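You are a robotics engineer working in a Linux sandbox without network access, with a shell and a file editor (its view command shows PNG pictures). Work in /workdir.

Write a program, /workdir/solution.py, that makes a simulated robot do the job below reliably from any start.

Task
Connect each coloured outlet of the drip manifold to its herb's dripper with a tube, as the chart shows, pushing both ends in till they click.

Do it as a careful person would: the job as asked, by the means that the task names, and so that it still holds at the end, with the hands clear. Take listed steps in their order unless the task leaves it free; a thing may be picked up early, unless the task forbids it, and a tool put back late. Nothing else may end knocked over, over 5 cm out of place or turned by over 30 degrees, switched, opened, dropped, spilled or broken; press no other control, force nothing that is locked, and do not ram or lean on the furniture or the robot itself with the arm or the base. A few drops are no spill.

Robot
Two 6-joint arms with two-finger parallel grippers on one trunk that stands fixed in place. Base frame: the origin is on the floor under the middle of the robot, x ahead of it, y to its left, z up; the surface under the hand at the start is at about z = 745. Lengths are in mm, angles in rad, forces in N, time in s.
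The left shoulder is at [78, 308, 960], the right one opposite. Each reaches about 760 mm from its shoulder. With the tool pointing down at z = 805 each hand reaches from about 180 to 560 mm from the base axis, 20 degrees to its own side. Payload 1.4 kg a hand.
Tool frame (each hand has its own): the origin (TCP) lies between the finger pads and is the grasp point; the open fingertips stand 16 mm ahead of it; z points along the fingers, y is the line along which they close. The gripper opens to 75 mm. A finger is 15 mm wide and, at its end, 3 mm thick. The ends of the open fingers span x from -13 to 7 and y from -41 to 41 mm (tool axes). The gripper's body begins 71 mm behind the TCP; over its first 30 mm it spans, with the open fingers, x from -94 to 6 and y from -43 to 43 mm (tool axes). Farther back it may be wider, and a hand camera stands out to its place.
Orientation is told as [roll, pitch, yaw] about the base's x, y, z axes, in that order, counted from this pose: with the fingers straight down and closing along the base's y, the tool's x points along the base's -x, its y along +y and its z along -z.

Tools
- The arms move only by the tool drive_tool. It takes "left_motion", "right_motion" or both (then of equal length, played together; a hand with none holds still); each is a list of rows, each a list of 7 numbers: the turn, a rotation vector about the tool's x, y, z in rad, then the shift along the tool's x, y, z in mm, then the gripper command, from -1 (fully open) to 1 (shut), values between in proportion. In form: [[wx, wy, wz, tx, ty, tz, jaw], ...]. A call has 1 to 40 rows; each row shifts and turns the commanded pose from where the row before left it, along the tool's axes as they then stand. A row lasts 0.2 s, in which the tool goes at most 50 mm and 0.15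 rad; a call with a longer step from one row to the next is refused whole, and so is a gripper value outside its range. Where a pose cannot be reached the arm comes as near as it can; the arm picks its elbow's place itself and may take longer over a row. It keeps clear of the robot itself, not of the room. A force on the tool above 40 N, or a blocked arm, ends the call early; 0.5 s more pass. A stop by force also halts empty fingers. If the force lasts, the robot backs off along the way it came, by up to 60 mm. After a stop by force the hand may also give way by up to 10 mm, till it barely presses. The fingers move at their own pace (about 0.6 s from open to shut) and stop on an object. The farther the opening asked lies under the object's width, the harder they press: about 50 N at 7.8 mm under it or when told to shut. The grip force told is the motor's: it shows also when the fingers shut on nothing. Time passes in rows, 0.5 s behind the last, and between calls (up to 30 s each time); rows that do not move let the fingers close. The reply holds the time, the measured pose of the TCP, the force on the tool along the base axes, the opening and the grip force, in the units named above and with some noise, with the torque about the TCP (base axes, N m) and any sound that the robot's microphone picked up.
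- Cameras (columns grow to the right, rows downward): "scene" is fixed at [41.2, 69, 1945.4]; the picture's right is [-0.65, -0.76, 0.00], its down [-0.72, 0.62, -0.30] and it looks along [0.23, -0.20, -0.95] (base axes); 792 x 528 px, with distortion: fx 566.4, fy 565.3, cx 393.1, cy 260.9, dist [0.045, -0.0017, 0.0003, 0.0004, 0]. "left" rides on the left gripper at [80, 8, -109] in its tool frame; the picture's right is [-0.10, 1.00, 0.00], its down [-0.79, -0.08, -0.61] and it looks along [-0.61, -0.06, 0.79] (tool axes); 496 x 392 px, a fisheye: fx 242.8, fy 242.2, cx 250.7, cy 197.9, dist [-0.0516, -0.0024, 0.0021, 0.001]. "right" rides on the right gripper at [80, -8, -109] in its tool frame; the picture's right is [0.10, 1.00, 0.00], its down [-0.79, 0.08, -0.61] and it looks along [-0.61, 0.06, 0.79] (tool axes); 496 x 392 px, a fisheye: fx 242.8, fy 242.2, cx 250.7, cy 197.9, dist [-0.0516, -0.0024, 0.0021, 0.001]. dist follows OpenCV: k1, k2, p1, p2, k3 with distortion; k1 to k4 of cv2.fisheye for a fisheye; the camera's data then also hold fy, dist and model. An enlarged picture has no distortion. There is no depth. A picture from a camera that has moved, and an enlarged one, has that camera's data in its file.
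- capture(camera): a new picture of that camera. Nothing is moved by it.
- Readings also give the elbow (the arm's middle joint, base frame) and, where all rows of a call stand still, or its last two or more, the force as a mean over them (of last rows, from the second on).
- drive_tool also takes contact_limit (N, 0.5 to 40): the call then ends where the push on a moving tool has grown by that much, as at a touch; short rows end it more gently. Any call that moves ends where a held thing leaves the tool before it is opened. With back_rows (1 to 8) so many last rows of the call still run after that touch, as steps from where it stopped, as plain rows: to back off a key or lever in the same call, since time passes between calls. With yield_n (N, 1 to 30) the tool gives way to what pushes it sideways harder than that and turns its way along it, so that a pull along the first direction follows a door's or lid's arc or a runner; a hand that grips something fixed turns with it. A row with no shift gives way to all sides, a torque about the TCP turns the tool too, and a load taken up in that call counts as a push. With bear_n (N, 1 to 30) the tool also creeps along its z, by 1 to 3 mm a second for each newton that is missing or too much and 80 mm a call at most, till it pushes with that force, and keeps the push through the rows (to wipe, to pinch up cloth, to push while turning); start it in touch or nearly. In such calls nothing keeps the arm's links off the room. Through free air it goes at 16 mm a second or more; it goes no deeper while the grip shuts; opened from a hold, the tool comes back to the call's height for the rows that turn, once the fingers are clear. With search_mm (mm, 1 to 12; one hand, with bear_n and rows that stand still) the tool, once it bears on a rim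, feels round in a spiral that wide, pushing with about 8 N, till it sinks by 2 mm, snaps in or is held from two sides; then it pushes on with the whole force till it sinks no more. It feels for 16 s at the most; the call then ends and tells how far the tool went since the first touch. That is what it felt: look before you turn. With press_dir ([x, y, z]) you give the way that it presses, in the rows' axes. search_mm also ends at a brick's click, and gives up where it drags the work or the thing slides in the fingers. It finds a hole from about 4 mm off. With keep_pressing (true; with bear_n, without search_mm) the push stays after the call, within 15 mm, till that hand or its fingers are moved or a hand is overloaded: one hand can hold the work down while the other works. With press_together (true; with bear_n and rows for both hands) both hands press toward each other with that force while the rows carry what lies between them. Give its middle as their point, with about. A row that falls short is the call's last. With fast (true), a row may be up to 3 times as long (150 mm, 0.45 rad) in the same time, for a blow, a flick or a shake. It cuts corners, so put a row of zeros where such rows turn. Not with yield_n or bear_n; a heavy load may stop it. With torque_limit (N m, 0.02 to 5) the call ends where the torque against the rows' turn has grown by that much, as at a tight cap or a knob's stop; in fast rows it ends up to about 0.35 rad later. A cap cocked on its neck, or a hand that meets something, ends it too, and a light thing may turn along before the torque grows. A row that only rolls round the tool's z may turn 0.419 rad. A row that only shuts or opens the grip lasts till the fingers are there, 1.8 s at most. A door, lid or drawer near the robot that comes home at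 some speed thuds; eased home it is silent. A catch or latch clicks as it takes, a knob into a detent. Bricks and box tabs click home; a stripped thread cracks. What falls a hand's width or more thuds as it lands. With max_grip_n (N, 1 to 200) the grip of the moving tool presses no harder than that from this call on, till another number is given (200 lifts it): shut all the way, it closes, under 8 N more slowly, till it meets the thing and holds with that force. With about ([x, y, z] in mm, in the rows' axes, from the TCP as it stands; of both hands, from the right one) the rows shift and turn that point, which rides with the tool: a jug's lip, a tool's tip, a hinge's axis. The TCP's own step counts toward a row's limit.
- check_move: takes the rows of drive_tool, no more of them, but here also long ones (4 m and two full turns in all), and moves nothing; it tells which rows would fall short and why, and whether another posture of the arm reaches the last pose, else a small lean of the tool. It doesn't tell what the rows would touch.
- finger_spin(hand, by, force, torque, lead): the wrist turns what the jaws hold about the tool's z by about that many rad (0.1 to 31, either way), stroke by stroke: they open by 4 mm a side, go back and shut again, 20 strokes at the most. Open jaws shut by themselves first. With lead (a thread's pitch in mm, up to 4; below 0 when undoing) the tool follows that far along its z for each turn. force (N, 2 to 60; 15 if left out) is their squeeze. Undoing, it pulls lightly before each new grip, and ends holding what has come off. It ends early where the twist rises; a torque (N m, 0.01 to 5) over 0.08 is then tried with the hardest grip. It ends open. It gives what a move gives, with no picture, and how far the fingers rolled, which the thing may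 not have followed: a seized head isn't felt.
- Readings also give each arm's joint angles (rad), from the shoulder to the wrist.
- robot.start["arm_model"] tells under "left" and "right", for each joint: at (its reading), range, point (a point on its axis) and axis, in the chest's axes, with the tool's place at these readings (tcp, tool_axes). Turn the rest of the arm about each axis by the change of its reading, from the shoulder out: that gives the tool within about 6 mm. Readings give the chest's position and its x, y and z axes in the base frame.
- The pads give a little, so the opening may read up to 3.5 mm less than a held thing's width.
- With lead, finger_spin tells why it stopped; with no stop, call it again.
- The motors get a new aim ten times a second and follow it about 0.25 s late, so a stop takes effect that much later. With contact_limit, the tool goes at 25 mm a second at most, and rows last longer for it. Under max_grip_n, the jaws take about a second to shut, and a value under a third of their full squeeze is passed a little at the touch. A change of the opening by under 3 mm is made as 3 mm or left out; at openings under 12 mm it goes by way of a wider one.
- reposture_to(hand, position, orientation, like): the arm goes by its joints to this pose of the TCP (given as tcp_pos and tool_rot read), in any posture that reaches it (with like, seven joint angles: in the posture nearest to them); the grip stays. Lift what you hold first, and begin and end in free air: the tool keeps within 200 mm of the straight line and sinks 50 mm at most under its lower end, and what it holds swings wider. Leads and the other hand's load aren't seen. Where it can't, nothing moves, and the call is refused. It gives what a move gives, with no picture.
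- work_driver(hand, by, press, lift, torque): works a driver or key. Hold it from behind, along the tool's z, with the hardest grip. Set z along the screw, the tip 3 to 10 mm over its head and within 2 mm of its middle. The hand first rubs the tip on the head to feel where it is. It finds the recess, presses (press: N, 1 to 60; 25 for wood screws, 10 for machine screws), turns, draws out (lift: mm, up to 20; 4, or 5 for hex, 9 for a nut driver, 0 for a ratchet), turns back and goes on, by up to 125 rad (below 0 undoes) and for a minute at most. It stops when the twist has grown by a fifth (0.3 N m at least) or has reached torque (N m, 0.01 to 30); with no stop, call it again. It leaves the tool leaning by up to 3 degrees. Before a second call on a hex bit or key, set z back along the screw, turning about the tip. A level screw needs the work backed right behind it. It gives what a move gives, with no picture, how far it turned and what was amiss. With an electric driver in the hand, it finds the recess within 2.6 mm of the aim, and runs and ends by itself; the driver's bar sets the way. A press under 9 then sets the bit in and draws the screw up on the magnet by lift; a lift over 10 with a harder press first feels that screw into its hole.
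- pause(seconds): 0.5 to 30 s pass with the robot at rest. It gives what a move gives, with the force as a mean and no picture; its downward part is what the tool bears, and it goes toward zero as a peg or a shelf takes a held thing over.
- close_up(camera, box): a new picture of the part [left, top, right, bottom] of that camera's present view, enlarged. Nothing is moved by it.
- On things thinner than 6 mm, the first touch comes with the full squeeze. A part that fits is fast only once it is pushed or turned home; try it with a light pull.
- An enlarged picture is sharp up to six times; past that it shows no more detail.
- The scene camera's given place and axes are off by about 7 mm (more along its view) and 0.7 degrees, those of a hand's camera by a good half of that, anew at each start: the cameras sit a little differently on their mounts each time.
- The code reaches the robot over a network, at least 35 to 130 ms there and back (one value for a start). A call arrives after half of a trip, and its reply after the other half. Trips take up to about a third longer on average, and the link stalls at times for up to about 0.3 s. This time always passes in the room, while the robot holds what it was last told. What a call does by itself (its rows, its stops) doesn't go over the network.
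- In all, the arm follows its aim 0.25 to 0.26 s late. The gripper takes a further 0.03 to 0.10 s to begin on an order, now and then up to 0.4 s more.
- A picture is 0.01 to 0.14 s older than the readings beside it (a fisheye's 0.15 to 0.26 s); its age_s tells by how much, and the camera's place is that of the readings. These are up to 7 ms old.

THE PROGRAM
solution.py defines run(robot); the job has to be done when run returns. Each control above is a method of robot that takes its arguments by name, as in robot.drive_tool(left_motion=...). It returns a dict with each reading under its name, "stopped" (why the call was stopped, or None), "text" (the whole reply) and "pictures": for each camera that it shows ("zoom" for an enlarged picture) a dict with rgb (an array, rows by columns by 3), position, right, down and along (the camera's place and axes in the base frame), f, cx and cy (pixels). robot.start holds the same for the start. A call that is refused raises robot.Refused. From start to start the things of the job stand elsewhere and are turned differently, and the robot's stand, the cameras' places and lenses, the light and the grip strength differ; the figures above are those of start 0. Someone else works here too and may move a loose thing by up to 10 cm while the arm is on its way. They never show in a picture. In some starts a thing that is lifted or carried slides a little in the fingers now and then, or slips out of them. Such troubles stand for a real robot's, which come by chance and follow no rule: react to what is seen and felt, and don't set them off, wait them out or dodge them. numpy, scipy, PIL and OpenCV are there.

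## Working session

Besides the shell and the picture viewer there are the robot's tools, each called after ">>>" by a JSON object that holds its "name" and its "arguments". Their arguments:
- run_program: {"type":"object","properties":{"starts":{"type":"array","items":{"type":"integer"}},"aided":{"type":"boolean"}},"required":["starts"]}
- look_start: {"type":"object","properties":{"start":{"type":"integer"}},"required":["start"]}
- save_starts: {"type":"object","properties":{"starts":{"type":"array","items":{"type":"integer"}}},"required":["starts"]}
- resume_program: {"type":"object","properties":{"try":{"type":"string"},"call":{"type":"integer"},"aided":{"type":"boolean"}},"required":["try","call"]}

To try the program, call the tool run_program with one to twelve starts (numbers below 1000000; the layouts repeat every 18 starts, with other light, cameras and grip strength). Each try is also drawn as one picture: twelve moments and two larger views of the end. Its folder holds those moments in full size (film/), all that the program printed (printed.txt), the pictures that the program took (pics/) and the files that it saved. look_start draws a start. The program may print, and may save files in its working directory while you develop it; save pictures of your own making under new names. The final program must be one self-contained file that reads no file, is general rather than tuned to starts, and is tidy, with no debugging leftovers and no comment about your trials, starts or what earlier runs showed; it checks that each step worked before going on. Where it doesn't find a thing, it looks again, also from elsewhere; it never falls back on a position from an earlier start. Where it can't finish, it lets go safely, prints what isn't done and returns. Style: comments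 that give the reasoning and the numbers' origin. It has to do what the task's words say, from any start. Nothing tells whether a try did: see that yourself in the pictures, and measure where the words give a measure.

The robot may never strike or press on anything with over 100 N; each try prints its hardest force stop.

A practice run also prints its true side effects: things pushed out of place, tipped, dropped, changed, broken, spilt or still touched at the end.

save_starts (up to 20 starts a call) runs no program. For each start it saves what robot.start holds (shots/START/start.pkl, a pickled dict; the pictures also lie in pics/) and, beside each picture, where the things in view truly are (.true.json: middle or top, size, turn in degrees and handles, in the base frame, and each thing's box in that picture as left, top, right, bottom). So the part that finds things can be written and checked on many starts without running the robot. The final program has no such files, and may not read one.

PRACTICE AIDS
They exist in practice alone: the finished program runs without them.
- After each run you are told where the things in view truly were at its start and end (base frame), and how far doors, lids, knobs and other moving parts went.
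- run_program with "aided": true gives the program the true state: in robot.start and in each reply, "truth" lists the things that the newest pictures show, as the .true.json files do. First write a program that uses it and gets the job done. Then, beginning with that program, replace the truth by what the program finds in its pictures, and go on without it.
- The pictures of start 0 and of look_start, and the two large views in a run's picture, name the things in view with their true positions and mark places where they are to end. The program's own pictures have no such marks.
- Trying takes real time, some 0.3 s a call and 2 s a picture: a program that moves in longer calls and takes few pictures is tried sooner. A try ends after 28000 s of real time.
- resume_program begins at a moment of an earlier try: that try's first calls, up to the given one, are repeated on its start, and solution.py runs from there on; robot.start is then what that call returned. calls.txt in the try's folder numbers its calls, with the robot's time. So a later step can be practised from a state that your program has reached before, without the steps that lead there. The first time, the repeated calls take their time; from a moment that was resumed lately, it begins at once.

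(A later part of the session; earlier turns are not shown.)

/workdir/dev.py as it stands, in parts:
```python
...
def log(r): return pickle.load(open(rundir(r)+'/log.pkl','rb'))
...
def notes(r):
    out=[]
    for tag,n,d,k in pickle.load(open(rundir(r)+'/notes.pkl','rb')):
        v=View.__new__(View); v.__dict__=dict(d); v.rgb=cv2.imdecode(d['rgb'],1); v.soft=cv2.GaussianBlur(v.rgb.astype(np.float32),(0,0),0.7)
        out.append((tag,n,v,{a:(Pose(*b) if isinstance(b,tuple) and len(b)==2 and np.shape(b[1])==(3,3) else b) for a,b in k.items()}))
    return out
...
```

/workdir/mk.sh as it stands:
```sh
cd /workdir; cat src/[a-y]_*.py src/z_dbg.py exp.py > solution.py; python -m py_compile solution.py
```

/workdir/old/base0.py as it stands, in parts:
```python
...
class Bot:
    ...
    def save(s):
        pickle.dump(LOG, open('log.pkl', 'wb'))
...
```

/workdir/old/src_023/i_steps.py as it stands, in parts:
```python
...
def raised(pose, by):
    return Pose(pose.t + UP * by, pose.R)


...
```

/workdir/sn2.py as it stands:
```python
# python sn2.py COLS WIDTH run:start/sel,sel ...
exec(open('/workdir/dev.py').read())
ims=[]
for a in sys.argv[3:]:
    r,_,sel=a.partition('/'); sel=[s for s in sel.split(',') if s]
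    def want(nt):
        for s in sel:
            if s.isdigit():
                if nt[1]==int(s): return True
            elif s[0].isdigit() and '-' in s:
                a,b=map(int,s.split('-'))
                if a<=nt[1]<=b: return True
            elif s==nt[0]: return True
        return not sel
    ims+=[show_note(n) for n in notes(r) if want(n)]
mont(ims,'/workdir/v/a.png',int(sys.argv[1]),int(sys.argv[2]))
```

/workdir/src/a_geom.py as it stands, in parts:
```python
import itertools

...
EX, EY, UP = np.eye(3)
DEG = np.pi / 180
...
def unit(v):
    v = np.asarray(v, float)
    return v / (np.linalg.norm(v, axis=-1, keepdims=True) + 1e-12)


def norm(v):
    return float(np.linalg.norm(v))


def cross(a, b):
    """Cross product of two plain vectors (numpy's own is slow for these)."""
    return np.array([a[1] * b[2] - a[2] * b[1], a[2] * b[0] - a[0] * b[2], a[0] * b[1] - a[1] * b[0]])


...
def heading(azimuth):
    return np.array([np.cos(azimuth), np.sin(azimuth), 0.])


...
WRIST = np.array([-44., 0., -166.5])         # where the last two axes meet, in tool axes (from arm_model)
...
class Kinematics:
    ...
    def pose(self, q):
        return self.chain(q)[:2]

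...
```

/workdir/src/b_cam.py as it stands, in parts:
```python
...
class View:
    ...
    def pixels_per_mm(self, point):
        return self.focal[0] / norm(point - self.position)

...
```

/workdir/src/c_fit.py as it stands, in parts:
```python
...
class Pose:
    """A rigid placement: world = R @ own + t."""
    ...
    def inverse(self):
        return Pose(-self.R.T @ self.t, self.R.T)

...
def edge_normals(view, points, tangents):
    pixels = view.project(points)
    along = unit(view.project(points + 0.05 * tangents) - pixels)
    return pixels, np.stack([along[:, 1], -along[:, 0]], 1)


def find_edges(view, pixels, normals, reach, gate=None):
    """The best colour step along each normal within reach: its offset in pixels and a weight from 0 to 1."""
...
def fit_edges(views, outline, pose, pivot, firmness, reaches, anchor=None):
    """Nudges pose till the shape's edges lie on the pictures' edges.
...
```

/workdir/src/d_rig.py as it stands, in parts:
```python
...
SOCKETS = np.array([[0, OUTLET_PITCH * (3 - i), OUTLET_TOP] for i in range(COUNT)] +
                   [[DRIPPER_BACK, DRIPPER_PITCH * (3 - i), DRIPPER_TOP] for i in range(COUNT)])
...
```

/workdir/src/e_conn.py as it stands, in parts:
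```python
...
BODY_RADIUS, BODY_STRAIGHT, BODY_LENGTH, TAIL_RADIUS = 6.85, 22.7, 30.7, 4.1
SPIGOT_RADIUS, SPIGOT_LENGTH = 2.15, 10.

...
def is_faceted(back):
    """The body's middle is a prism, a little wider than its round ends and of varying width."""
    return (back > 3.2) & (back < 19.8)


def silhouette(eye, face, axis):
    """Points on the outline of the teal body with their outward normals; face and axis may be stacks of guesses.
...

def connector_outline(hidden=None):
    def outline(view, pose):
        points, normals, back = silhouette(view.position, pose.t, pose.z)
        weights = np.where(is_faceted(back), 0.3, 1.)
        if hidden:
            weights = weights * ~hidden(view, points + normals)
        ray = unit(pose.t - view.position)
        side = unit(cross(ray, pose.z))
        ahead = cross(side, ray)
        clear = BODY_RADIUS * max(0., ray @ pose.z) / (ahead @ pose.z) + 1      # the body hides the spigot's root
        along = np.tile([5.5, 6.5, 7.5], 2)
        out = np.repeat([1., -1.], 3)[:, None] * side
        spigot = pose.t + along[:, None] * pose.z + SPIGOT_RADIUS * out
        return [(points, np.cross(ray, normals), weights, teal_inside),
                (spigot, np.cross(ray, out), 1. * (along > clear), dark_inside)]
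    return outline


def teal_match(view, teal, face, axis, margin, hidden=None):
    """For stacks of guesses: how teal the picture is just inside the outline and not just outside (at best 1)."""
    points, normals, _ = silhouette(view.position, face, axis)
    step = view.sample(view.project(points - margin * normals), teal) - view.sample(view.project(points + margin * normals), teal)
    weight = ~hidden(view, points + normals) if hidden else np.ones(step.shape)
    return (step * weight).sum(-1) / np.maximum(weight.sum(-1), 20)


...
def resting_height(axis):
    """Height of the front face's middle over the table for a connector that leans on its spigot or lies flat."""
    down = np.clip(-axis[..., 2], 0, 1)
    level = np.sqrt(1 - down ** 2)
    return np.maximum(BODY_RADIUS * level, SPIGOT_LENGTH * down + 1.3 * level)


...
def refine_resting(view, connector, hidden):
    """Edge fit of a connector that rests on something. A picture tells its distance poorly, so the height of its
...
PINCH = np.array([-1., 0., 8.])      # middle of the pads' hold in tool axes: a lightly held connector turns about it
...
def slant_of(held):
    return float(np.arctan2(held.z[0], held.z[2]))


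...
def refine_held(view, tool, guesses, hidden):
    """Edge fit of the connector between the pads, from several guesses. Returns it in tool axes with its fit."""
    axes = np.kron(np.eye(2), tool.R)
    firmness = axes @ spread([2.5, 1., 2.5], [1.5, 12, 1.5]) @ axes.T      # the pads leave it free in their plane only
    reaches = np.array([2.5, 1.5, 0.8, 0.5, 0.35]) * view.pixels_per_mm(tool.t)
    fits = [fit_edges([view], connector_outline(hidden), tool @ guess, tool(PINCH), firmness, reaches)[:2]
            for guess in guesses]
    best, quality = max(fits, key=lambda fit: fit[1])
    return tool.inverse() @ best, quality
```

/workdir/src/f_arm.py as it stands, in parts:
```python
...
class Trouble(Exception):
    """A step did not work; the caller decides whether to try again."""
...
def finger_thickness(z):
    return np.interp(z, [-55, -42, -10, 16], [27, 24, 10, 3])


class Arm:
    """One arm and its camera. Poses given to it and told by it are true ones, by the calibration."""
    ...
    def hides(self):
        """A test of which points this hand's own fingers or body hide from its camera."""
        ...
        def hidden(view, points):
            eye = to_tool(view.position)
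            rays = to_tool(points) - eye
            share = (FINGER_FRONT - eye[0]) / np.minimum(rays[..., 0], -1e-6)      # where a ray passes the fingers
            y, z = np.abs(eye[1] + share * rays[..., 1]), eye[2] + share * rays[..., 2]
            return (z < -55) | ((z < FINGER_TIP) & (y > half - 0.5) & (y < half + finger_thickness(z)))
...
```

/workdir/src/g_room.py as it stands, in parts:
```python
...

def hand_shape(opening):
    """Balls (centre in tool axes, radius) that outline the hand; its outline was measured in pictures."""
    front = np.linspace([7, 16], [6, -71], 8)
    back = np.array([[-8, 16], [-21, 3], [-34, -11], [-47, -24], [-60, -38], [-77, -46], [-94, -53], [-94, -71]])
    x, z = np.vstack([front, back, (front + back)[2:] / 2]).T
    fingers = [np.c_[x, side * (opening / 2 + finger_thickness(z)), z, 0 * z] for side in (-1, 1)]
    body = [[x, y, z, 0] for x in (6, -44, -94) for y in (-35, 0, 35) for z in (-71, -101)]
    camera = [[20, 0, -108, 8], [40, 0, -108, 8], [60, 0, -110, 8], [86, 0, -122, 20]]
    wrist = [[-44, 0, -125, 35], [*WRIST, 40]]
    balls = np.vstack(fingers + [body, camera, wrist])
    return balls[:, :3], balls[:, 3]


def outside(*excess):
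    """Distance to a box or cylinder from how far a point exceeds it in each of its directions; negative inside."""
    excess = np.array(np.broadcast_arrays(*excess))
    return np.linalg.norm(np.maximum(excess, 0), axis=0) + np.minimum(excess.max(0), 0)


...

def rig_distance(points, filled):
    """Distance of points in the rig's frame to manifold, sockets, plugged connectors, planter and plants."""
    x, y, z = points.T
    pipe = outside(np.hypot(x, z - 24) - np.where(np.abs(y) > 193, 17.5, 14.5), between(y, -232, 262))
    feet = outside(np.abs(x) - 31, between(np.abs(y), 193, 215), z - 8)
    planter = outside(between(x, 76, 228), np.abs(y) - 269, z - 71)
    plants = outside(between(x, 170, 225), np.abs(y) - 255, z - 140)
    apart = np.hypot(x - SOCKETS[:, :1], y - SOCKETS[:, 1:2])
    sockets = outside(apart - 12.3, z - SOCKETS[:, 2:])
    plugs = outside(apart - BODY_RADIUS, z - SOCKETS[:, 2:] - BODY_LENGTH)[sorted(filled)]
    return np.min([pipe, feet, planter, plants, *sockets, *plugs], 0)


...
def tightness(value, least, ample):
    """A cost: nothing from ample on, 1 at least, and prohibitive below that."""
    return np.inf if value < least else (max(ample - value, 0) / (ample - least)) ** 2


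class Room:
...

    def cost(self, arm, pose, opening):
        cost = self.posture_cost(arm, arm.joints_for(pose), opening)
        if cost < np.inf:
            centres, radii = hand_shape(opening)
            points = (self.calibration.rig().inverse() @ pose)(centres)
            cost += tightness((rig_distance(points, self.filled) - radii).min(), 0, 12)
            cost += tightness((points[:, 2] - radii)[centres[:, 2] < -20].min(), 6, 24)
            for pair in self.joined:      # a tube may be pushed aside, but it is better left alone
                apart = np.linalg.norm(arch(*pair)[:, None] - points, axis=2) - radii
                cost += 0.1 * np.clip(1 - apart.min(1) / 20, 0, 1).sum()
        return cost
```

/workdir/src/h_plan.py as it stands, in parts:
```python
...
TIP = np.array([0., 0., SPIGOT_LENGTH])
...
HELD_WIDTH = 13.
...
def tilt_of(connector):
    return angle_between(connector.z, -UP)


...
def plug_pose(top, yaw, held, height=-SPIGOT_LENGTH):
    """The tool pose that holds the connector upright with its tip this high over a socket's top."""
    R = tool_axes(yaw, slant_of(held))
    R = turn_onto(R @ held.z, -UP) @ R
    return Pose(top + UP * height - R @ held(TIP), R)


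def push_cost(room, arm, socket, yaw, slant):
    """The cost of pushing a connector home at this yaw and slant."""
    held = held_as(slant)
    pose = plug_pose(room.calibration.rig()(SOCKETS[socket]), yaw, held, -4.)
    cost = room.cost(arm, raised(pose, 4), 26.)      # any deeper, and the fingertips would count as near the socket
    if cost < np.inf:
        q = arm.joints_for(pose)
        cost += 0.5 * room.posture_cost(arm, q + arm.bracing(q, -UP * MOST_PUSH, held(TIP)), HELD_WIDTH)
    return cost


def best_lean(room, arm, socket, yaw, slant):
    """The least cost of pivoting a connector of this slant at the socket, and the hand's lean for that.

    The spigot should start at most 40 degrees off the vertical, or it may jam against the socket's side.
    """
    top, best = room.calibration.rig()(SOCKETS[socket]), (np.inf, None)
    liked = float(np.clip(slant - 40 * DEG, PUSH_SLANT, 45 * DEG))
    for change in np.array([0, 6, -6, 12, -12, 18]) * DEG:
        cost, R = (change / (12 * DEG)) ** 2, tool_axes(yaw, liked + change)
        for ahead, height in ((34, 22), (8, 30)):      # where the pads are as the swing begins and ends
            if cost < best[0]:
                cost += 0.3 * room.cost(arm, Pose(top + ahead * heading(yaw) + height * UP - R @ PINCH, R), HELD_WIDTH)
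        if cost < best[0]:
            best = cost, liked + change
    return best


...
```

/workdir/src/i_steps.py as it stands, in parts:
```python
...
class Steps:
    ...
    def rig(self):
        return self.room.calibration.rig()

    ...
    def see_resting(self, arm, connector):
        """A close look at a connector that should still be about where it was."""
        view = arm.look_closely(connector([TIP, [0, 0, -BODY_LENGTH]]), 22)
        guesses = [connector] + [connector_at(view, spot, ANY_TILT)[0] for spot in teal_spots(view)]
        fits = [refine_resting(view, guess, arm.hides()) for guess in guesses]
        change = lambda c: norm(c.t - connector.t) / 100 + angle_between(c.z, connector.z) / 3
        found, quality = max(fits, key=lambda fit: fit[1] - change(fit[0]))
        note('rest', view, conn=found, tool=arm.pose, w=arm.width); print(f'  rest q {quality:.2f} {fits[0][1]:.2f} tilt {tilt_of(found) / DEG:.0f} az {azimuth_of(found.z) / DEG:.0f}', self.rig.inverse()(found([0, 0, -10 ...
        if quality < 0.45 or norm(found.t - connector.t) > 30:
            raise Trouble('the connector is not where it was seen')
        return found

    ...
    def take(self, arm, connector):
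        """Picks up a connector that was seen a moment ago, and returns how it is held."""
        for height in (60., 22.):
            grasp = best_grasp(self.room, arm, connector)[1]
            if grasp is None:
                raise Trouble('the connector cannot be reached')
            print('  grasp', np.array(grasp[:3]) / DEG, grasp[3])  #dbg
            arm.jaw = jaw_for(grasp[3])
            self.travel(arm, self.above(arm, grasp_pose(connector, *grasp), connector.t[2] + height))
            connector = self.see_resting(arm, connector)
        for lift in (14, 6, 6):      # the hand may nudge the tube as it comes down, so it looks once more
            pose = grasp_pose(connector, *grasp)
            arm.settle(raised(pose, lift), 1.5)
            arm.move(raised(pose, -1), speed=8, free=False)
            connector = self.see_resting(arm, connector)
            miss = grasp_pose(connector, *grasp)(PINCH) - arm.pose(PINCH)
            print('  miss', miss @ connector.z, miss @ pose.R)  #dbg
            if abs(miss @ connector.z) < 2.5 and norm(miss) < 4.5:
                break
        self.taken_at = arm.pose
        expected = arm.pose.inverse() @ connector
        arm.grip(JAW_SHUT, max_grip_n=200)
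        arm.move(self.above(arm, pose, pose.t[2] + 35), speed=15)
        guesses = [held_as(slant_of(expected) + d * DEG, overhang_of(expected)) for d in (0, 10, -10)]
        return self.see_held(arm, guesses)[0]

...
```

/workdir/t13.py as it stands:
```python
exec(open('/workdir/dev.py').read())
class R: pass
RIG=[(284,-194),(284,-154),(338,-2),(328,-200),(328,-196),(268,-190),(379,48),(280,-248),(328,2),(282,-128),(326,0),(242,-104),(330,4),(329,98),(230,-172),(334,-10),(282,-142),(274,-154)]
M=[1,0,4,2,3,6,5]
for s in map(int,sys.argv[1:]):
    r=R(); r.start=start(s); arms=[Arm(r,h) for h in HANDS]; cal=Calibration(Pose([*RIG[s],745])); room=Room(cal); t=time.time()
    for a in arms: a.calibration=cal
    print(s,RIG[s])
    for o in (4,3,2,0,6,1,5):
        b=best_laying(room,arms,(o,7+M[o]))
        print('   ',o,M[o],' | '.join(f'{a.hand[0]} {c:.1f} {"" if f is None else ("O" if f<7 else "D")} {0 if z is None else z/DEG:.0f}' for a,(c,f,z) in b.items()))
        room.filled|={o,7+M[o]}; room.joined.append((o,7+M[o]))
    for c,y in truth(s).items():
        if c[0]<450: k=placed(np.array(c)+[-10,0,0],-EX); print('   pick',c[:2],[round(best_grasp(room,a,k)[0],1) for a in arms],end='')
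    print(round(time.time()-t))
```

View /workdir/v/a.png

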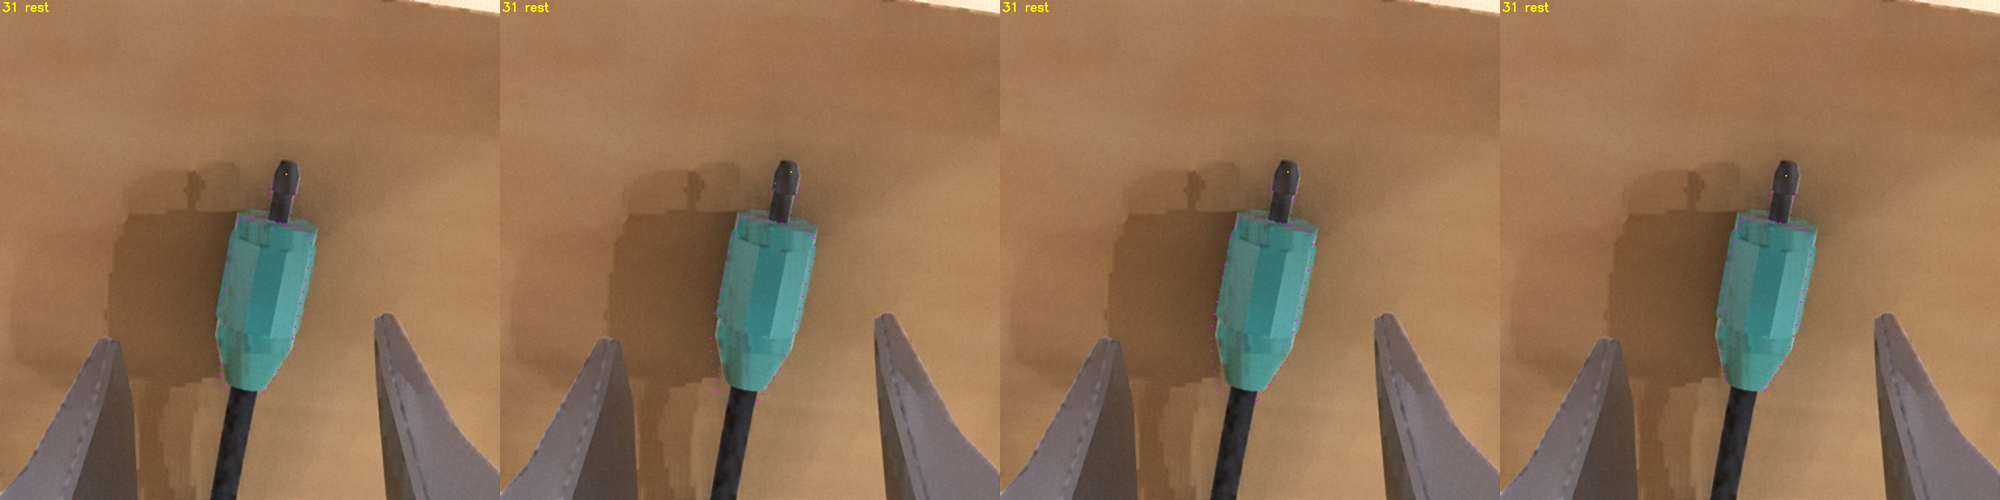

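View /workdir/v/b.png

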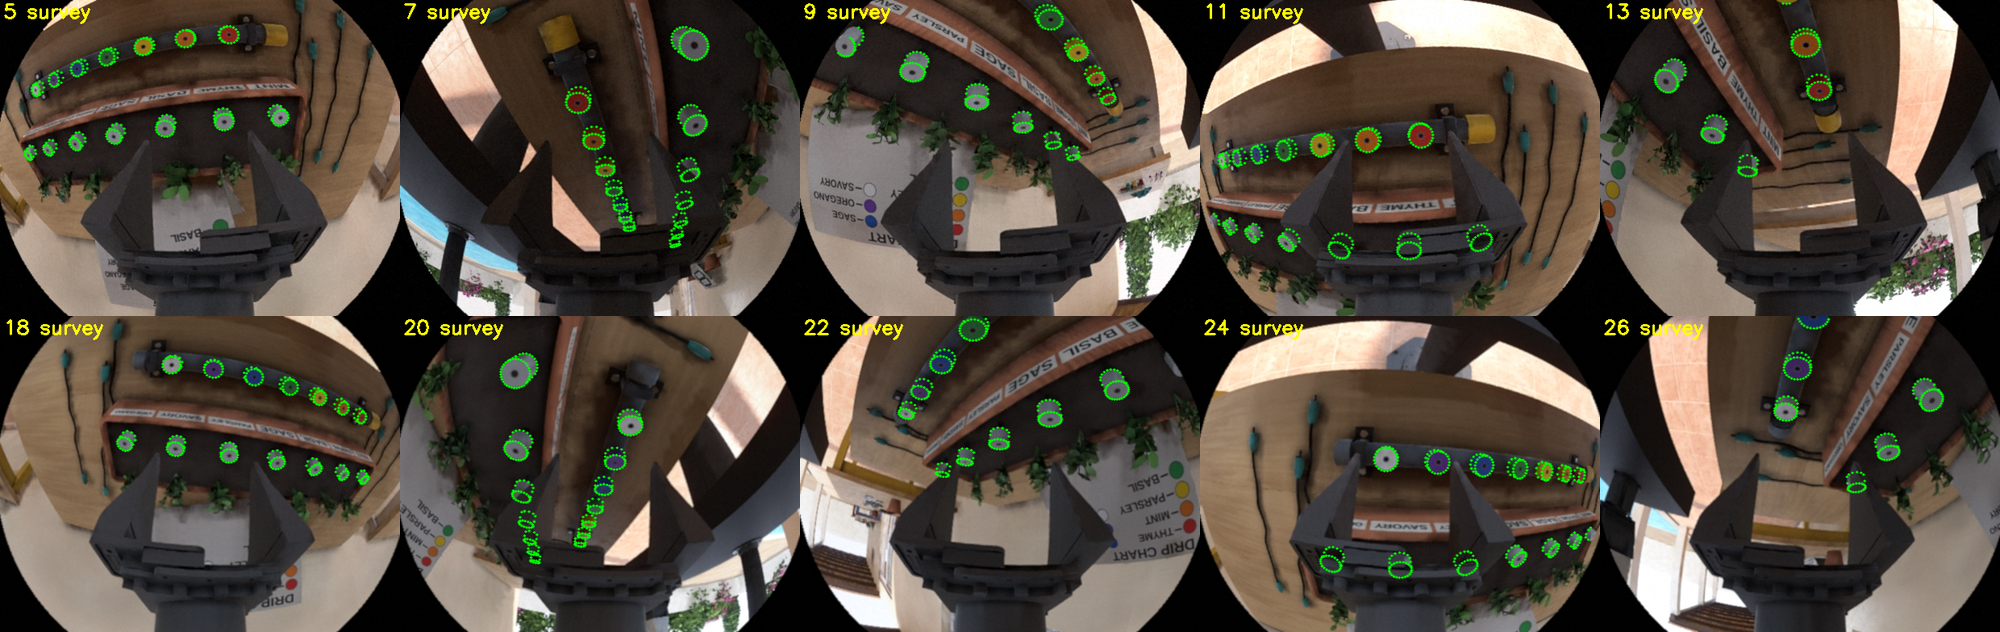

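```bash
cd /workdir; cat > t14.py <<'E'
exec(open('/workdir/dev.py').read())
for tag,m,v,k in notes('24:2'):
    if tag=='rest':
        c=k['conn']; print(c.z, unit(c.t-v.position), unit(c.t-v.position)@c.z, v.pixels_per_mm(c.t))
        im=cv2.resize(v.rgb,None,fx=5,fy=5,interpolation=cv2.INTER_CUBIC)
        for pts,tan,w,gate in connector_outline()(v,c):
            px,n=edge_normals(v,pts,tan); off,st=find_edges(v,px,n,10,gate)
            for p,nn,o,s in zip(px,n,off,st):
                a=((p+.5)*5).astype(int); b=((p+o*nn+.5)*5).astype(int)
                cv2.circle(im,tuple(a),3,(255,0,255),-1); cv2.line(im,tuple(a),tuple(((p+6*nn+.5)*5).astype(int)),(255,255,255),1); cv2.circle(im,tuple(b),4,(int(255*s),int(255*s),0),-1)
        Image.fromarray(im[550:1650,700:1400]).save('v/a.png')
E
python t14.py
```

```text
[-1.    0.05  0.03] [ 0.19  0.07 -0.98] -0.21418443024215905 5.555755795352471
```

View /workdir/v/a.png

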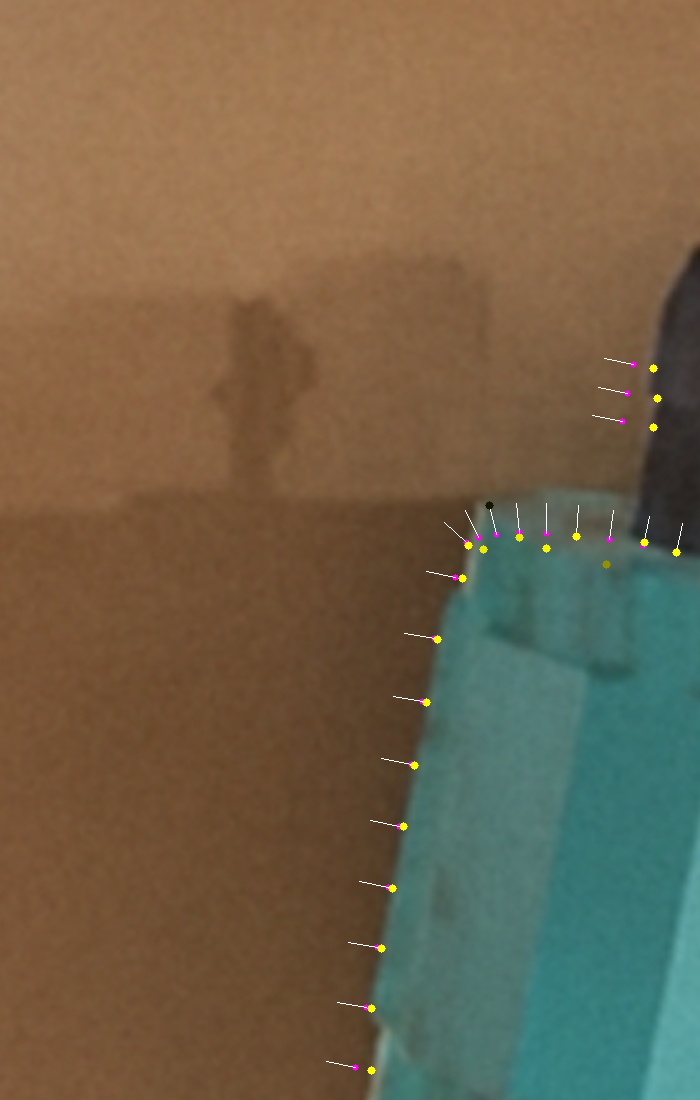

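```bash
cd /workdir; python - <<'E'
p='/workdir/src/e_conn.py'; s=open(p).read()
a=s.index("def connector_outline"); b=s.index("def teal_match")
s=s[:a]+'''def connector_outline(hidden=None):
    def outline(view, pose):
        points, normals, back = silhouette(view.position, pose.t, pose.z)
        ray = unit(pose.t - view.position)
        grazing = -0.4 < ray @ pose.z < 0      # the face then mirrors its surroundings and shows two rims
        weights = np.where(is_faceted(back) | (grazing & (back == 0)), 0.3, 1.)
        if hidden:
            weights = weights * ~hidden(view, points + normals)
        side = unit(cross(ray, pose.z))
        ahead = cross(side, ray)
        clear = BODY_RADIUS * max(0., ray @ pose.z) / (ahead @ pose.z) + 1      # the body hides the spigot's root
        along = np.r_[np.tile([5.5, 6.5, 7.5], 2), [SPIGOT_LENGTH] * 3]
        out = np.array([side] * 3 + [-side] * 3 + [ahead] * 3)
        end = TIP_RADIUS * unit(ahead - (ahead @ pose.z) * pose.z) + np.outer([-0.4, 0, 0.4], side)
        spigot = pose.t + along[:, None] * pose.z + np.vstack([SPIGOT_RADIUS * out[:6], end])
        return [(points, np.cross(ray, normals), weights, teal_inside),
                (spigot, np.cross(ray, out), 1. * (along > clear), dark_inside)]
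    return outline


'''+s[b:]
s=s.replace("SPIGOT_RADIUS, SPIGOT_LENGTH = 2.15, 10.","SPIGOT_RADIUS, SPIGOT_LENGTH, TIP_RADIUS = 2.15, 10., 1.3")
s=s.replace("SPIGOT_LENGTH * down + 1.3 * level","SPIGOT_LENGTH * down + TIP_RADIUS * level")
open(p,'w').write(s)

p='/workdir/src/g_room.py'; s=open(p).read()
a=s.index("def hand_shape"); b=s.index("def outside")
s=s[:a]+'''@functools.lru_cache
def hand_shape(opening):
    """Balls (centre in tool axes, radius) that outline the hand, so close that no socket fits between them.

    The fingers' outline was measured in pictures; the body's size is the data sheet's.
    """
    fingers = [[x, side * (opening / 2 + finger_thickness(z)), z, 0] for side in (-1, 1)
               for z, back in ((16, -8), (3, -21), (-11, -34), (-24, -47), (-38, -60), (-46, -77), (-53, -94))
               for x in np.linspace(back, 7, 2 - back // 16)]
    body = [[x, y, z, 0] for x in np.linspace(-94, 6, 7) for y in np.linspace(-43, 43, 6) for z in (-71, -101)
            if z == -71 or abs(y) == 43 or x in (-94, 6)]
    camera = [[20, 0, -108, 8], [40, 0, -108, 8], [60, 0, -110, 8], [86, 0, -122, 20]]
    wrist = [[-44, 0, -125, 35], [*WRIST, 40]]
    balls = np.array(fingers + body + camera + wrist, float)
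    return balls[:, :3], balls[:, 3]


'''+s[b:]
s=s.replace('''def rig_distance(points, filled):
    """Distance of points in the rig's frame to manifold, sockets, plugged connectors, planter and plants."""''','''def rig_distance(points, filled, spared=None):
    """Distance of points in the rig's frame to manifold, planter, plants, plugs and all sockets but the spared one."""''')
s=s.replace("sockets = outside(apart - 12.3, z - SOCKETS[:, 2:])","sockets = outside(apart - 12.3, z - SOCKETS[:, 2:])[np.arange(len(SOCKETS)) != spared]")
s=s.replace("def cost(self, arm, pose, opening):","def cost(self, arm, pose, opening, socket=None):")
s=s.replace("cost += tightness((rig_distance(points, self.filled) - radii).min(), 0, 12)","cost += 2 * tightness((rig_distance(points, self.filled, socket) - radii).min(), 0, 14)")
open(p,'w').write(s)
p='/workdir/src/a_geom.py'; s=open(p).read()
s=s.replace("import itertools","import functools\nimport itertools",1)
open(p,'w').write(s)
p='/workdir/src/h_plan.py'; s=open(p).read()
s=s.replace('''    pose = plug_pose(room.calibration.rig()(SOCKETS[socket]), yaw, held, -4.)
    cost = room.cost(arm, raised(pose, 4), 26.)      # any deeper, and the fingertips would count as near the socket
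''','''    pose = plug_pose(room.calibration.rig()(SOCKETS[socket]), yaw, held)
    cost = room.cost(arm, pose, 26., socket)
''')
s=s.replace('''                cost += 0.3 * room.cost(arm, Pose(top + ahead * heading(yaw) + height * UP - R @ PINCH, R), HELD_WIDTH)''','''                pose = Pose(top + ahead * heading(yaw) + height * UP - R @ PINCH, R)
                cost += 0.3 * room.cost(arm, pose, HELD_WIDTH, socket)''')
open(p,'w').write(s)
p='/workdir/src/i_steps.py'; s=open(p).read()
s=s.replace("if quality < 0.45 or norm(found.t - connector.t) > 30:","if quality < 0.25 or norm(found.t - connector.t) > 30:")
s=s.replace('''                break
        self.taken_at = arm.pose''','''                break
        if norm(miss) > 7:
            raise Trouble('the hand does not get down to the connector')
        self.taken_at = arm.pose''')
open(p,'w').write(s)
E
cat > t14.py <<'E'
exec(open('/workdir/dev.py').read())
print(len(hand_shape(30.)[0]))
ims=[]
for r in ('24:2','24:6','23'):
    for tag,m,v,k in notes(r):
        if tag=='rest':
            c=k['conn']; f,q=refine_resting(v,c,None); print(r,m,f.t-c.t,round(tilt_of(f)/DEG),round(q,2))
        if tag in('held','both'):
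            h=k['tool'].inverse()@k['conn']
            class A: pose=k['tool']; width=k['w']
            f,q=refine_held(v,k['tool'],[h],Arm.hides(A)); print(r,m,tag,f.t-h.t,round(slant_of(h)/DEG),round(slant_of(f)/DEG),round(q,2),f(TIP)-h(TIP))
E
python t14.py;  (python t13.py 6 14 11  > v/p1.txt &  python t13.py 2 7 5 > v/p2.txt; wait); cat v/p1.txt v/p2.txt | sed 's/np.float64//g'
```

```text
146
24:2 31 [-1.7   0.8  -0.46] 92 0.53
24:6 30 [ 0.05  0.05 -0.26] 90 0.71
24:6 32 [-0.07  0.01  0.09] 91 0.62
24:6 35 [-0.13 -0.01  0.13] 91 0.57
24:6 40 [ 0.03 -0.02 -0.09] 91 0.59
24:6 45 [ 0.19 -0.01 -0.44] 91 0.59
24:6 48 held [1.05 0.01 0.37] 88 86 0.09 [ 1.03 -0.04  0.77]
23 31 [ 0.09 -0.02 -0.27] 90 0.78
23 33 [0.24 0.48 0.61] 95 0.55
23 39 held [ 0.21  0.06 -1.23] 74 77 0.67 [ 0.37  0.07 -1.86]
23 45 both [-0.22 -0.07  1.03] 75 72 0.65 [-0.35 -0.06  1.49]
23 55 both [-0.08 -0.03  0.65] 28 31 0.77 [ 0.32 -0.    0.43]
23 57 both [ 0.41  0.13 -1.14] 30 27 0.75 [ 0.07  0.12 -0.95]
23 60 both [-0.05 -0.01 -2.41] 30 17 0.65 [-2.2  -0.1  -1.49]
23 64 both [-0.18 -0.    0.43] 31 31 0.59 [-0.1   0.03  0.39]
23 72 [ 0.01  0.07 -0.27] 56 0.83
23 74 [-0.96 -4.3  -0.28] 67 0.75
23 80 held [-0.01  0.03  0.19] 68 68 0.88 [-0.04  0.04  0.28]
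23 84 both [ 0.09 -0.02 -0.1 ] 68 68 0.55 [ 0.06 -0.02 -0.04]
23 94 both [ 0.12 -0.02 -0.36] 37 37 0.56 [ 0.04 -0.01 -0.31]
6 (379, 48)
    4 3 l 1.2 O -100 | r 1.4 O 105
    3 2 l 1.8 D -140 | r 2.2 O 105
    2 4 l 2.4 O -105 | r 2.8 D 135
    0 1 l 0.9 D 90 | r 2.8 O 85
    6 5 l 0.5 O -85 | r 0.6 O -80
    1 0 l 0.8 D 95 | r 1.6 O 80
    5 6 l 1.0 O -75 | r 1.1 D -70
   pick (318.0, 360.0) [(0.2), inf]   pick (396.0, -226.0) [inf, (3.3)]   pick (305.0, 415.0) [(0.0), inf]   pick (402.0, -322.0) [inf, (0.0)]   pick (365.0, 424.0) [(0.0), inf]7
14 (230, -172)
    4 3 l 3.4 O -90 | r 5.2 O -90
    3 2 l inf  0 | r 3.5 D 105
    2 4 l inf  0 | r 4.1 D -110
    0 1 l 2.0 D 70 | r 1.0 D 105
    6 5 l inf  0 | r 1.5 D -110
    1 0 l 2.8 D 70 | r 2.0 D 100
    5 6 l 8.0 O -70 | r 1.9 D -125
   pick (236.0, 166.0) [(0.0), (1.5)]   pick (290.0, -462.0) [inf, (3.8)]   pick (247.0, 229.0) [(0.0), (2.6)]   pick (184.0, -608.0) [inf, (0.0)]   pick (179.0, 240.0) [(0.0), (1.9)]8
11 (242, -104)
    4 3 l 1.1 O -90 | r 3.0 O -90
    3 2 l 5.2 O -105 | r 3.7 D 105
    2 4 l 3.6 D -115 | r 4.9 D -115
    0 1 l 1.6 D 70 | r 0.4 D 105
    6 5 l 5.1 O -85 | r 1.7 D -95
    1 0 l 2.1 D 70 | r 1.4 D 105
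    5 6 l 2.9 O -85 | r 1.6 D -110
   pick (256.0, 211.0) [(0.6), (5.1)]   pick (258.0, -381.0) [inf, (5.0)]   pick (180.0, 183.0) [(2.2), (2.1)]   pick (220.0, -418.0) [inf, (0.6)]   pick (231.0, 291.0) [(0.0), inf]9
2 (338, -2)
    4 3 l 0.4 O -100 | r 1.3 O 105
    3 2 l 1.8 D -140 | r 2.2 O 105
    2 4 l 2.4 O -105 | r 2.4 D 140
    0 1 l 0.9 O 80 | r 0.7 O 100
    6 5 l 0.7 O -90 | r 0.9 O -85
    1 0 l 1.2 D 90 | r 1.1 O 85
    5 6 l 1.2 O -85 | r 1.1 D -90
   pick (347.0, 324.0) [(0.0), inf]   pick (348.0, -294.0) [inf, (2.4)]   pick (262.0, 300.0) [(0.6), inf]   pick (272.0, -272.0) [inf, (0.8)]   pick (273.0, 392.0) [(0.0), inf]8
7 (280, -248)
    4 3 l inf  0 | r 1.8 O -100
    3 2 l 5.0 O -105 | r 3.0 O 105
    2 4 l 3.1 O -105 | r 2.0 D -110
    0 1 l 2.5 O 55 | r 0.2 D 105
    6 5 l inf  0 | r 0.4 D -115
    1 0 l 1.8 D 70 | r 0.8 D 105
    5 6 l inf  0 | r 0.8 D -125
   pick (302.0, 54.0) [(1.9), (2.0)]   pick (322.0, -543.0) [inf, (2.7)]   pick (217.0, 118.0) [(0.0), (0.0)]   pick (215.0, -599.0) [inf, (0.0)]   pick (301.0, 137.0) [(0.0), (1.0)]7
5 (268, -190)
    4 3 l 2.8 O -95 | r 2.1 O -95
    3 2 l 3.5 O -105 | r 2.9 O 105
    2 4 l 3.4 O -105 | r 3.0 D -110
    0 1 l 1.4 D 70 | r 0.3 D 105
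    6 5 l inf  0 | r 0.5 D -105
    1 0 l 1.8 D 70 | r 1.2 D 105
    5 6 l inf  0 | r 0.9 D -115
   pick (273.0, 105.0) [(2.5), (3.2)]   pick (216.0, -561.0) [inf, (0.0)]   pick (200.0, 129.0) [(0.0), (0.0)]   pick (336.0, -476.0) [inf, inf]   pick (274.0, 197.0) [(0.0), (1.7)]8
```

```bash
cd /workdir; python - <<'E'
p='/workdir/src/e_conn.py'; s=open(p).read()
s=s.replace('''def connector_outline(hidden=None):
''','''def connector_outline(hidden=None, with_tip=True):
''')
s=s.replace("(spigot, np.cross(ray, out), 1. * (along > clear), dark_inside)]","(spigot, np.cross(ray, out), 1. * (along > clear) * (with_tip | (along < SPIGOT_LENGTH)), dark_inside)]")
s=s.replace('''    fits = [fit_edges([view], connector_outline(hidden), tool @ guess, tool(PINCH), firmness, reaches)[:2]
            for guess in guesses]''','''    outline = connector_outline(hidden, with_tip=False)      # a socket's hole looks just like the tip
    fits = [fit_edges([view], outline, tool @ guess, tool(PINCH), firmness, reaches)[:2] for guess in guesses]''')
open(p,'w').write(s)
E
sh mk.sh
```

```text
(no output)
```

>>> {"name": "run_program", "arguments": {"starts": [6,2], "aided": true}}

```text
start 6: the program crashed; ended at 89 s after 45 calls; force stops 0; side effects: none; picture: runs/025_start6/film.png
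truly, at the start (base frame, mm): drip tube middle [478.0, 364.0, 749.0]; tube connector middle [318.0, 360.0, 752.0], turned -89.0 degrees; tube connector middle [638.0, 367.0, 752.0], turned -89.0 degrees; drip tube middle [556.0, -234.0, 749.0]; tube connector middle [396.0, -226.0, 752.0], turned -94.0 degrees; tube connector middle [716.0, -240.0, 752.0], turned -93.0 degrees; drip tube middle [465.0, 410.0, 749.0]; tube connector middle [305.0, 415.0, 752.0], turned -92.0 degrees; tube connector middle [625.0, 407.0, 752.0], turned -92.0 degrees; drip tube middle [562.0, -324.0, 749.0]; tube connector middle [402.0, -322.0, 752.0], turned -91.0 degrees; tube connector middle [723.0, -326.0, 752.0], turned -91.0 degrees; drip tube middle [525.0, 428.0, 749.0]; tube connector middle [365.0, 424.0, 752.0], turned -90.0 degrees; tube connector middle [685.0, 430.0, 752.0], turned -89.0 degrees; drip tube middle [518.0, -387.0, 749.0]
truly, at the end (base frame, mm): drip tube middle [478.0, 364.0, 749.0]; tube connector middle [318.0, 360.0, 752.0], turned -89.0 degrees; tube connector middle [638.0, 367.0, 752.0], turned -89.0 degrees; drip tube middle [556.0, -234.0, 749.0]; tube connector middle [396.0, -226.0, 752.0], turned -94.0 degrees; tube connector middle [716.0, -240.0, 752.0], turned -93.0 degrees; drip tube middle [465.0, 410.0, 749.0]; tube connector middle [305.0, 415.0, 752.0], turned -92.0 degrees; tube connector middle [625.0, 407.0, 752.0], turned -92.0 degrees; drip tube middle [562.0, -324.0, 749.0]; tube connector middle [402.0, -322.0, 752.0], turned -91.0 degrees; tube connector middle [723.0, -326.0, 752.0], turned -91.0 degrees; drip tube middle [525.0, 428.0, 749.0]; tube connector middle [365.0, 424.0, 752.0], turned -90.0 degrees; tube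 connector middle [685.0, 430.0, 752.0], turned -89.0 degrees; drip tube middle [518.0, -387.0, 749.0]
rig [384.  42. 745.] 1.710149043455313
rig [371.5  51.7 745.7] [array([-73.7, 313.3]), array([-66.3, 421.7]), array([-88.2, 368.2]), array([-28.3, 377.4]), array([   4.5, -277.4]), array([ -31. , -464.6]), array([  11. , -373.9])]
TUBE (4, 10) right 4 105 28 67.9
  grasp [  0. -14. 100.] 34.0
  rest q 0.78 0.78 tilt 91 az 176 [  19.  -275.2    5.5] ([396.0, -226.0, 752.0], -94.0, 90)
  grasp [  0. -28. 100.] 34.0
  rest q 0.65 0.64 tilt 90 az 176 [  18.3 -274.1    5.3] ([396.0, -226.0, 752.0], -94.0, 90)
  rest q 0.64 0.64 tilt 90 az 176 [  18.3 -274.6    5. ] ([396.0, -226.0, 752.0], -94.0, 90)
  miss 0.31345170010968604 [ 1.8  1.5 11.3]
  rest q 0.65 0.65 tilt 90 az 176 [  18.5 -275.1    4.5] ([396.0, -226.0, 752.0], -94.0, 90)
  miss -1.9018490958787373 [-0.7  0.8  9.3]
  rest q 0.62 0.62 tilt 90 az 176 [  18.3 -275.3    4.9] ([396.0, -226.0, 752.0], -94.0, 90)
  miss -2.118452772282409 [-1.2  1.1  9.5]
Traceback (most recent call last):
  File "solution.py", line 1522, in run
    J.connect_all([(o,7+d) for o,d in enumerate(M)])
    ~~~~~~~~~~~~~^^^^^^^^^^^^^^^^^^^^^^^^^^^^^^^^^^^
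  File "solution.py", line 1483, in connect_all
    first, azimuth = self.start_tube(pairs)
                     ~~~~~~~~~~~~~~~^^^^^^^
  File "solution.py", line 1458, in start_tube
    held = self.take(arm, connector)
  File "solution.py", line 1233, in take
    raise Trouble('the hand does not get down to the connector')
<run_path>.Trouble: the hand does not get down to the connector

start 2: the program crashed; ended at 88 s after 39 calls; force stops 0; side effects: drip tube a is still touched; picture: runs/025_start2/film.png
truly, at the start (base frame, mm): drip tube middle [507.0, 332.0, 749.0]; tube connector middle [347.0, 324.0, 752.0], turned -87.0 degrees; tube connector middle [666.0, 340.0, 752.0], turned -87.0 degrees; drip tube middle [506.0, -320.0, 749.0]; tube connector middle [348.0, -294.0, 752.0], turned -99.0 degrees; tube connector middle [664.0, -346.0, 752.0], turned -99.0 degrees; drip tube middle [422.0, 289.0, 749.0]; tube connector middle [262.0, 300.0, 752.0], turned -94.0 degrees; tube connector middle [582.0, 278.0, 752.0], turned -94.0 degrees; drip tube middle [431.0, -286.0, 749.0]; tube connector middle [272.0, -272.0, 752.0], turned -95.0 degrees; tube connector middle [591.0, -299.0, 752.0], turned -95.0 degrees; drip tube middle [433.0, 386.0, 749.0]; tube connector middle [273.0, 392.0, 752.0], turned -93.0 degrees; tube connector middle [593.0, 378.0, 752.0], turned -93.0 degrees; drip tube middle [470.0, -396.0, 749.0]
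truly, at the end (base frame, mm): drip tube middle [507.0, 332.0, 749.0]; tube connector middle [347.0, 324.0, 752.0], turned -87.0 degrees; tube connector middle [666.0, 340.0, 752.0], turned -87.0 degrees; drip tube middle [506.0, -320.0, 749.0]; tube connector middle [348.0, -294.0, 752.0], turned -99.0 degrees; tube connector middle [664.0, -346.0, 752.0], turned -99.0 degrees; drip tube middle [419.0, 300.0, 762.0]; tube connector middle [262.0, 299.0, 786.0], turned -79.0 degrees; tube connector middle [576.0, 278.0, 752.0], turned -101.0 degrees; drip tube middle [431.0, -286.0, 749.0]; tube connector middle [272.0, -272.0, 752.0], turned -95.0 degrees; tube connector middle [591.0, -299.0, 752.0], turned -95.0 degrees; drip tube middle [433.0, 386.0, 749.0]; tube connector middle [273.0, 392.0, 752.0], turned -93.0 degrees; tube connector middle [593.0, 378.0, 752.0], turned -93.0 degrees; drip tube middle [470.0, -396.0, 749.0]
rig [340.   0. 745.] 2.1270632066789066
rig [321.1   3.6 745.8] [array([  4.9, 320.7]), array([-69.5, 390.3]), array([-82.2, 298.7]), array([-19. , 490.5]), array([   7.7, -293.6]), array([ -71. , -270.8]), array([ -31.9, -390.3])]
TUBE (4, 10) left 4 -100 28 66.7
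  grasp [  0. -14.  76.] 34.0
  rest q 0.61 0.61 tilt 92 az 177 [-70.4 301.5   4.6] ([262.0, 300.0, 752.0], -94.0, 90)
  grasp [  0. -14.  84.] 34.0
  rest q 0.38 0.38 tilt 91 az 177 [-70.  302.1   4.2] ([262.0, 300.0, 752.0], -94.0, 90)
  rest q 0.40 0.40 tilt 91 az 178 [-69.4 302.2   3.8] ([262.0, 300.0, 752.0], -94.0, 90)
  miss -1.282534034030976 [-1.3 -0.2  0.1]
  held slant 51.3 lat -5.4 face [ 8.6 -0.7 21.1] over 15.7 q 0.35 tilt 58.3 w 12.6 ([262.0, 299.0, 786.0], -79.0, 90)
Traceback (most recent call last):
  File "solution.py", line 1522, in run
    J.connect_all([(o,7+d) for o,d in enumerate(M)])
    ~~~~~~~~~~~~~^^^^^^^^^^^^^^^^^^^^^^^^^^^^^^^^^^^
  File "solution.py", line 1483, in connect_all
    first, azimuth = self.start_tube(pairs)
                     ~~~~~~~~~~~~~~~^^^^^^^
  File "solution.py", line 1458, in start_tube
    held = self.take(arm, connector)
  File "solution.py", line 1239, in take
    return self.see_held(arm, guesses)[0]
           ~~~~~~~~~~~~~^^^^^^^^^^^^^^
  File "solution.py", line 1210, in see_held
    raise Trouble('the connector is not in the hand')
<run_path>.Trouble: the connector is not in the hand
```

```bash
cd /workdir; python sn2.py 4 500 25:2/rest,held 25:6/rest; cat > t14.py <<'E'
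exec(open('/workdir/dev.py').read())
L=log('25:6')
for i in range(32,46):
    n,k,r=L[i]
    if n=='drive_tool': print(i,r['right_tcp_pos'],r['right_wrist_force'],r['right_torque'],r['right_gripper_width'])
E
python t14.py
```

```text
33 [399.9, -222.2, 776.3] [0.3, 0.2, 0.0] [0.04, -0.06, -0.05] 34.0
34 [400.4, -223.1, 774.7] [-3.3, -0.6, 12.1] [0.06, -1.0, -0.02] 34.0
36 [398.4, -224.5, 773.4] [-0.9, -0.3, 4.7] [0.05, -0.21, -0.08] 34.0
37 [398.4, -224.1, 773.3] [-3.4, -0.4, 4.8] [0.05, -0.45, -0.02] 34.0
38 [398.3, -224.2, 773.0] [-4.0, 0.1, 7.1] [0.05, -0.58, -0.05] 34.0
39 [398.4, -223.9, 772.2] [-5.2, -0.3, 12.4] [0.08, -1.08, -0.05] 34.0
41 [398.5, -224.6, 773.0] [-6.6, -1.0, 5.3] [0.01, -0.33, -0.02] 34.0
42 [398.2, -225.0, 773.3] [-7.3, 0.3, 8.7] [-0.03, -0.84, 0.02] 34.0
43 [398.0, -224.5, 773.2] [-4.2, -0.1, 10.8] [0.08, -0.85, -0.07] 34.0
44 [398.0, -224.7, 772.3] [-8.2, -0.7, 14.2] [0.04, -1.23, -0.02] 34.0
```

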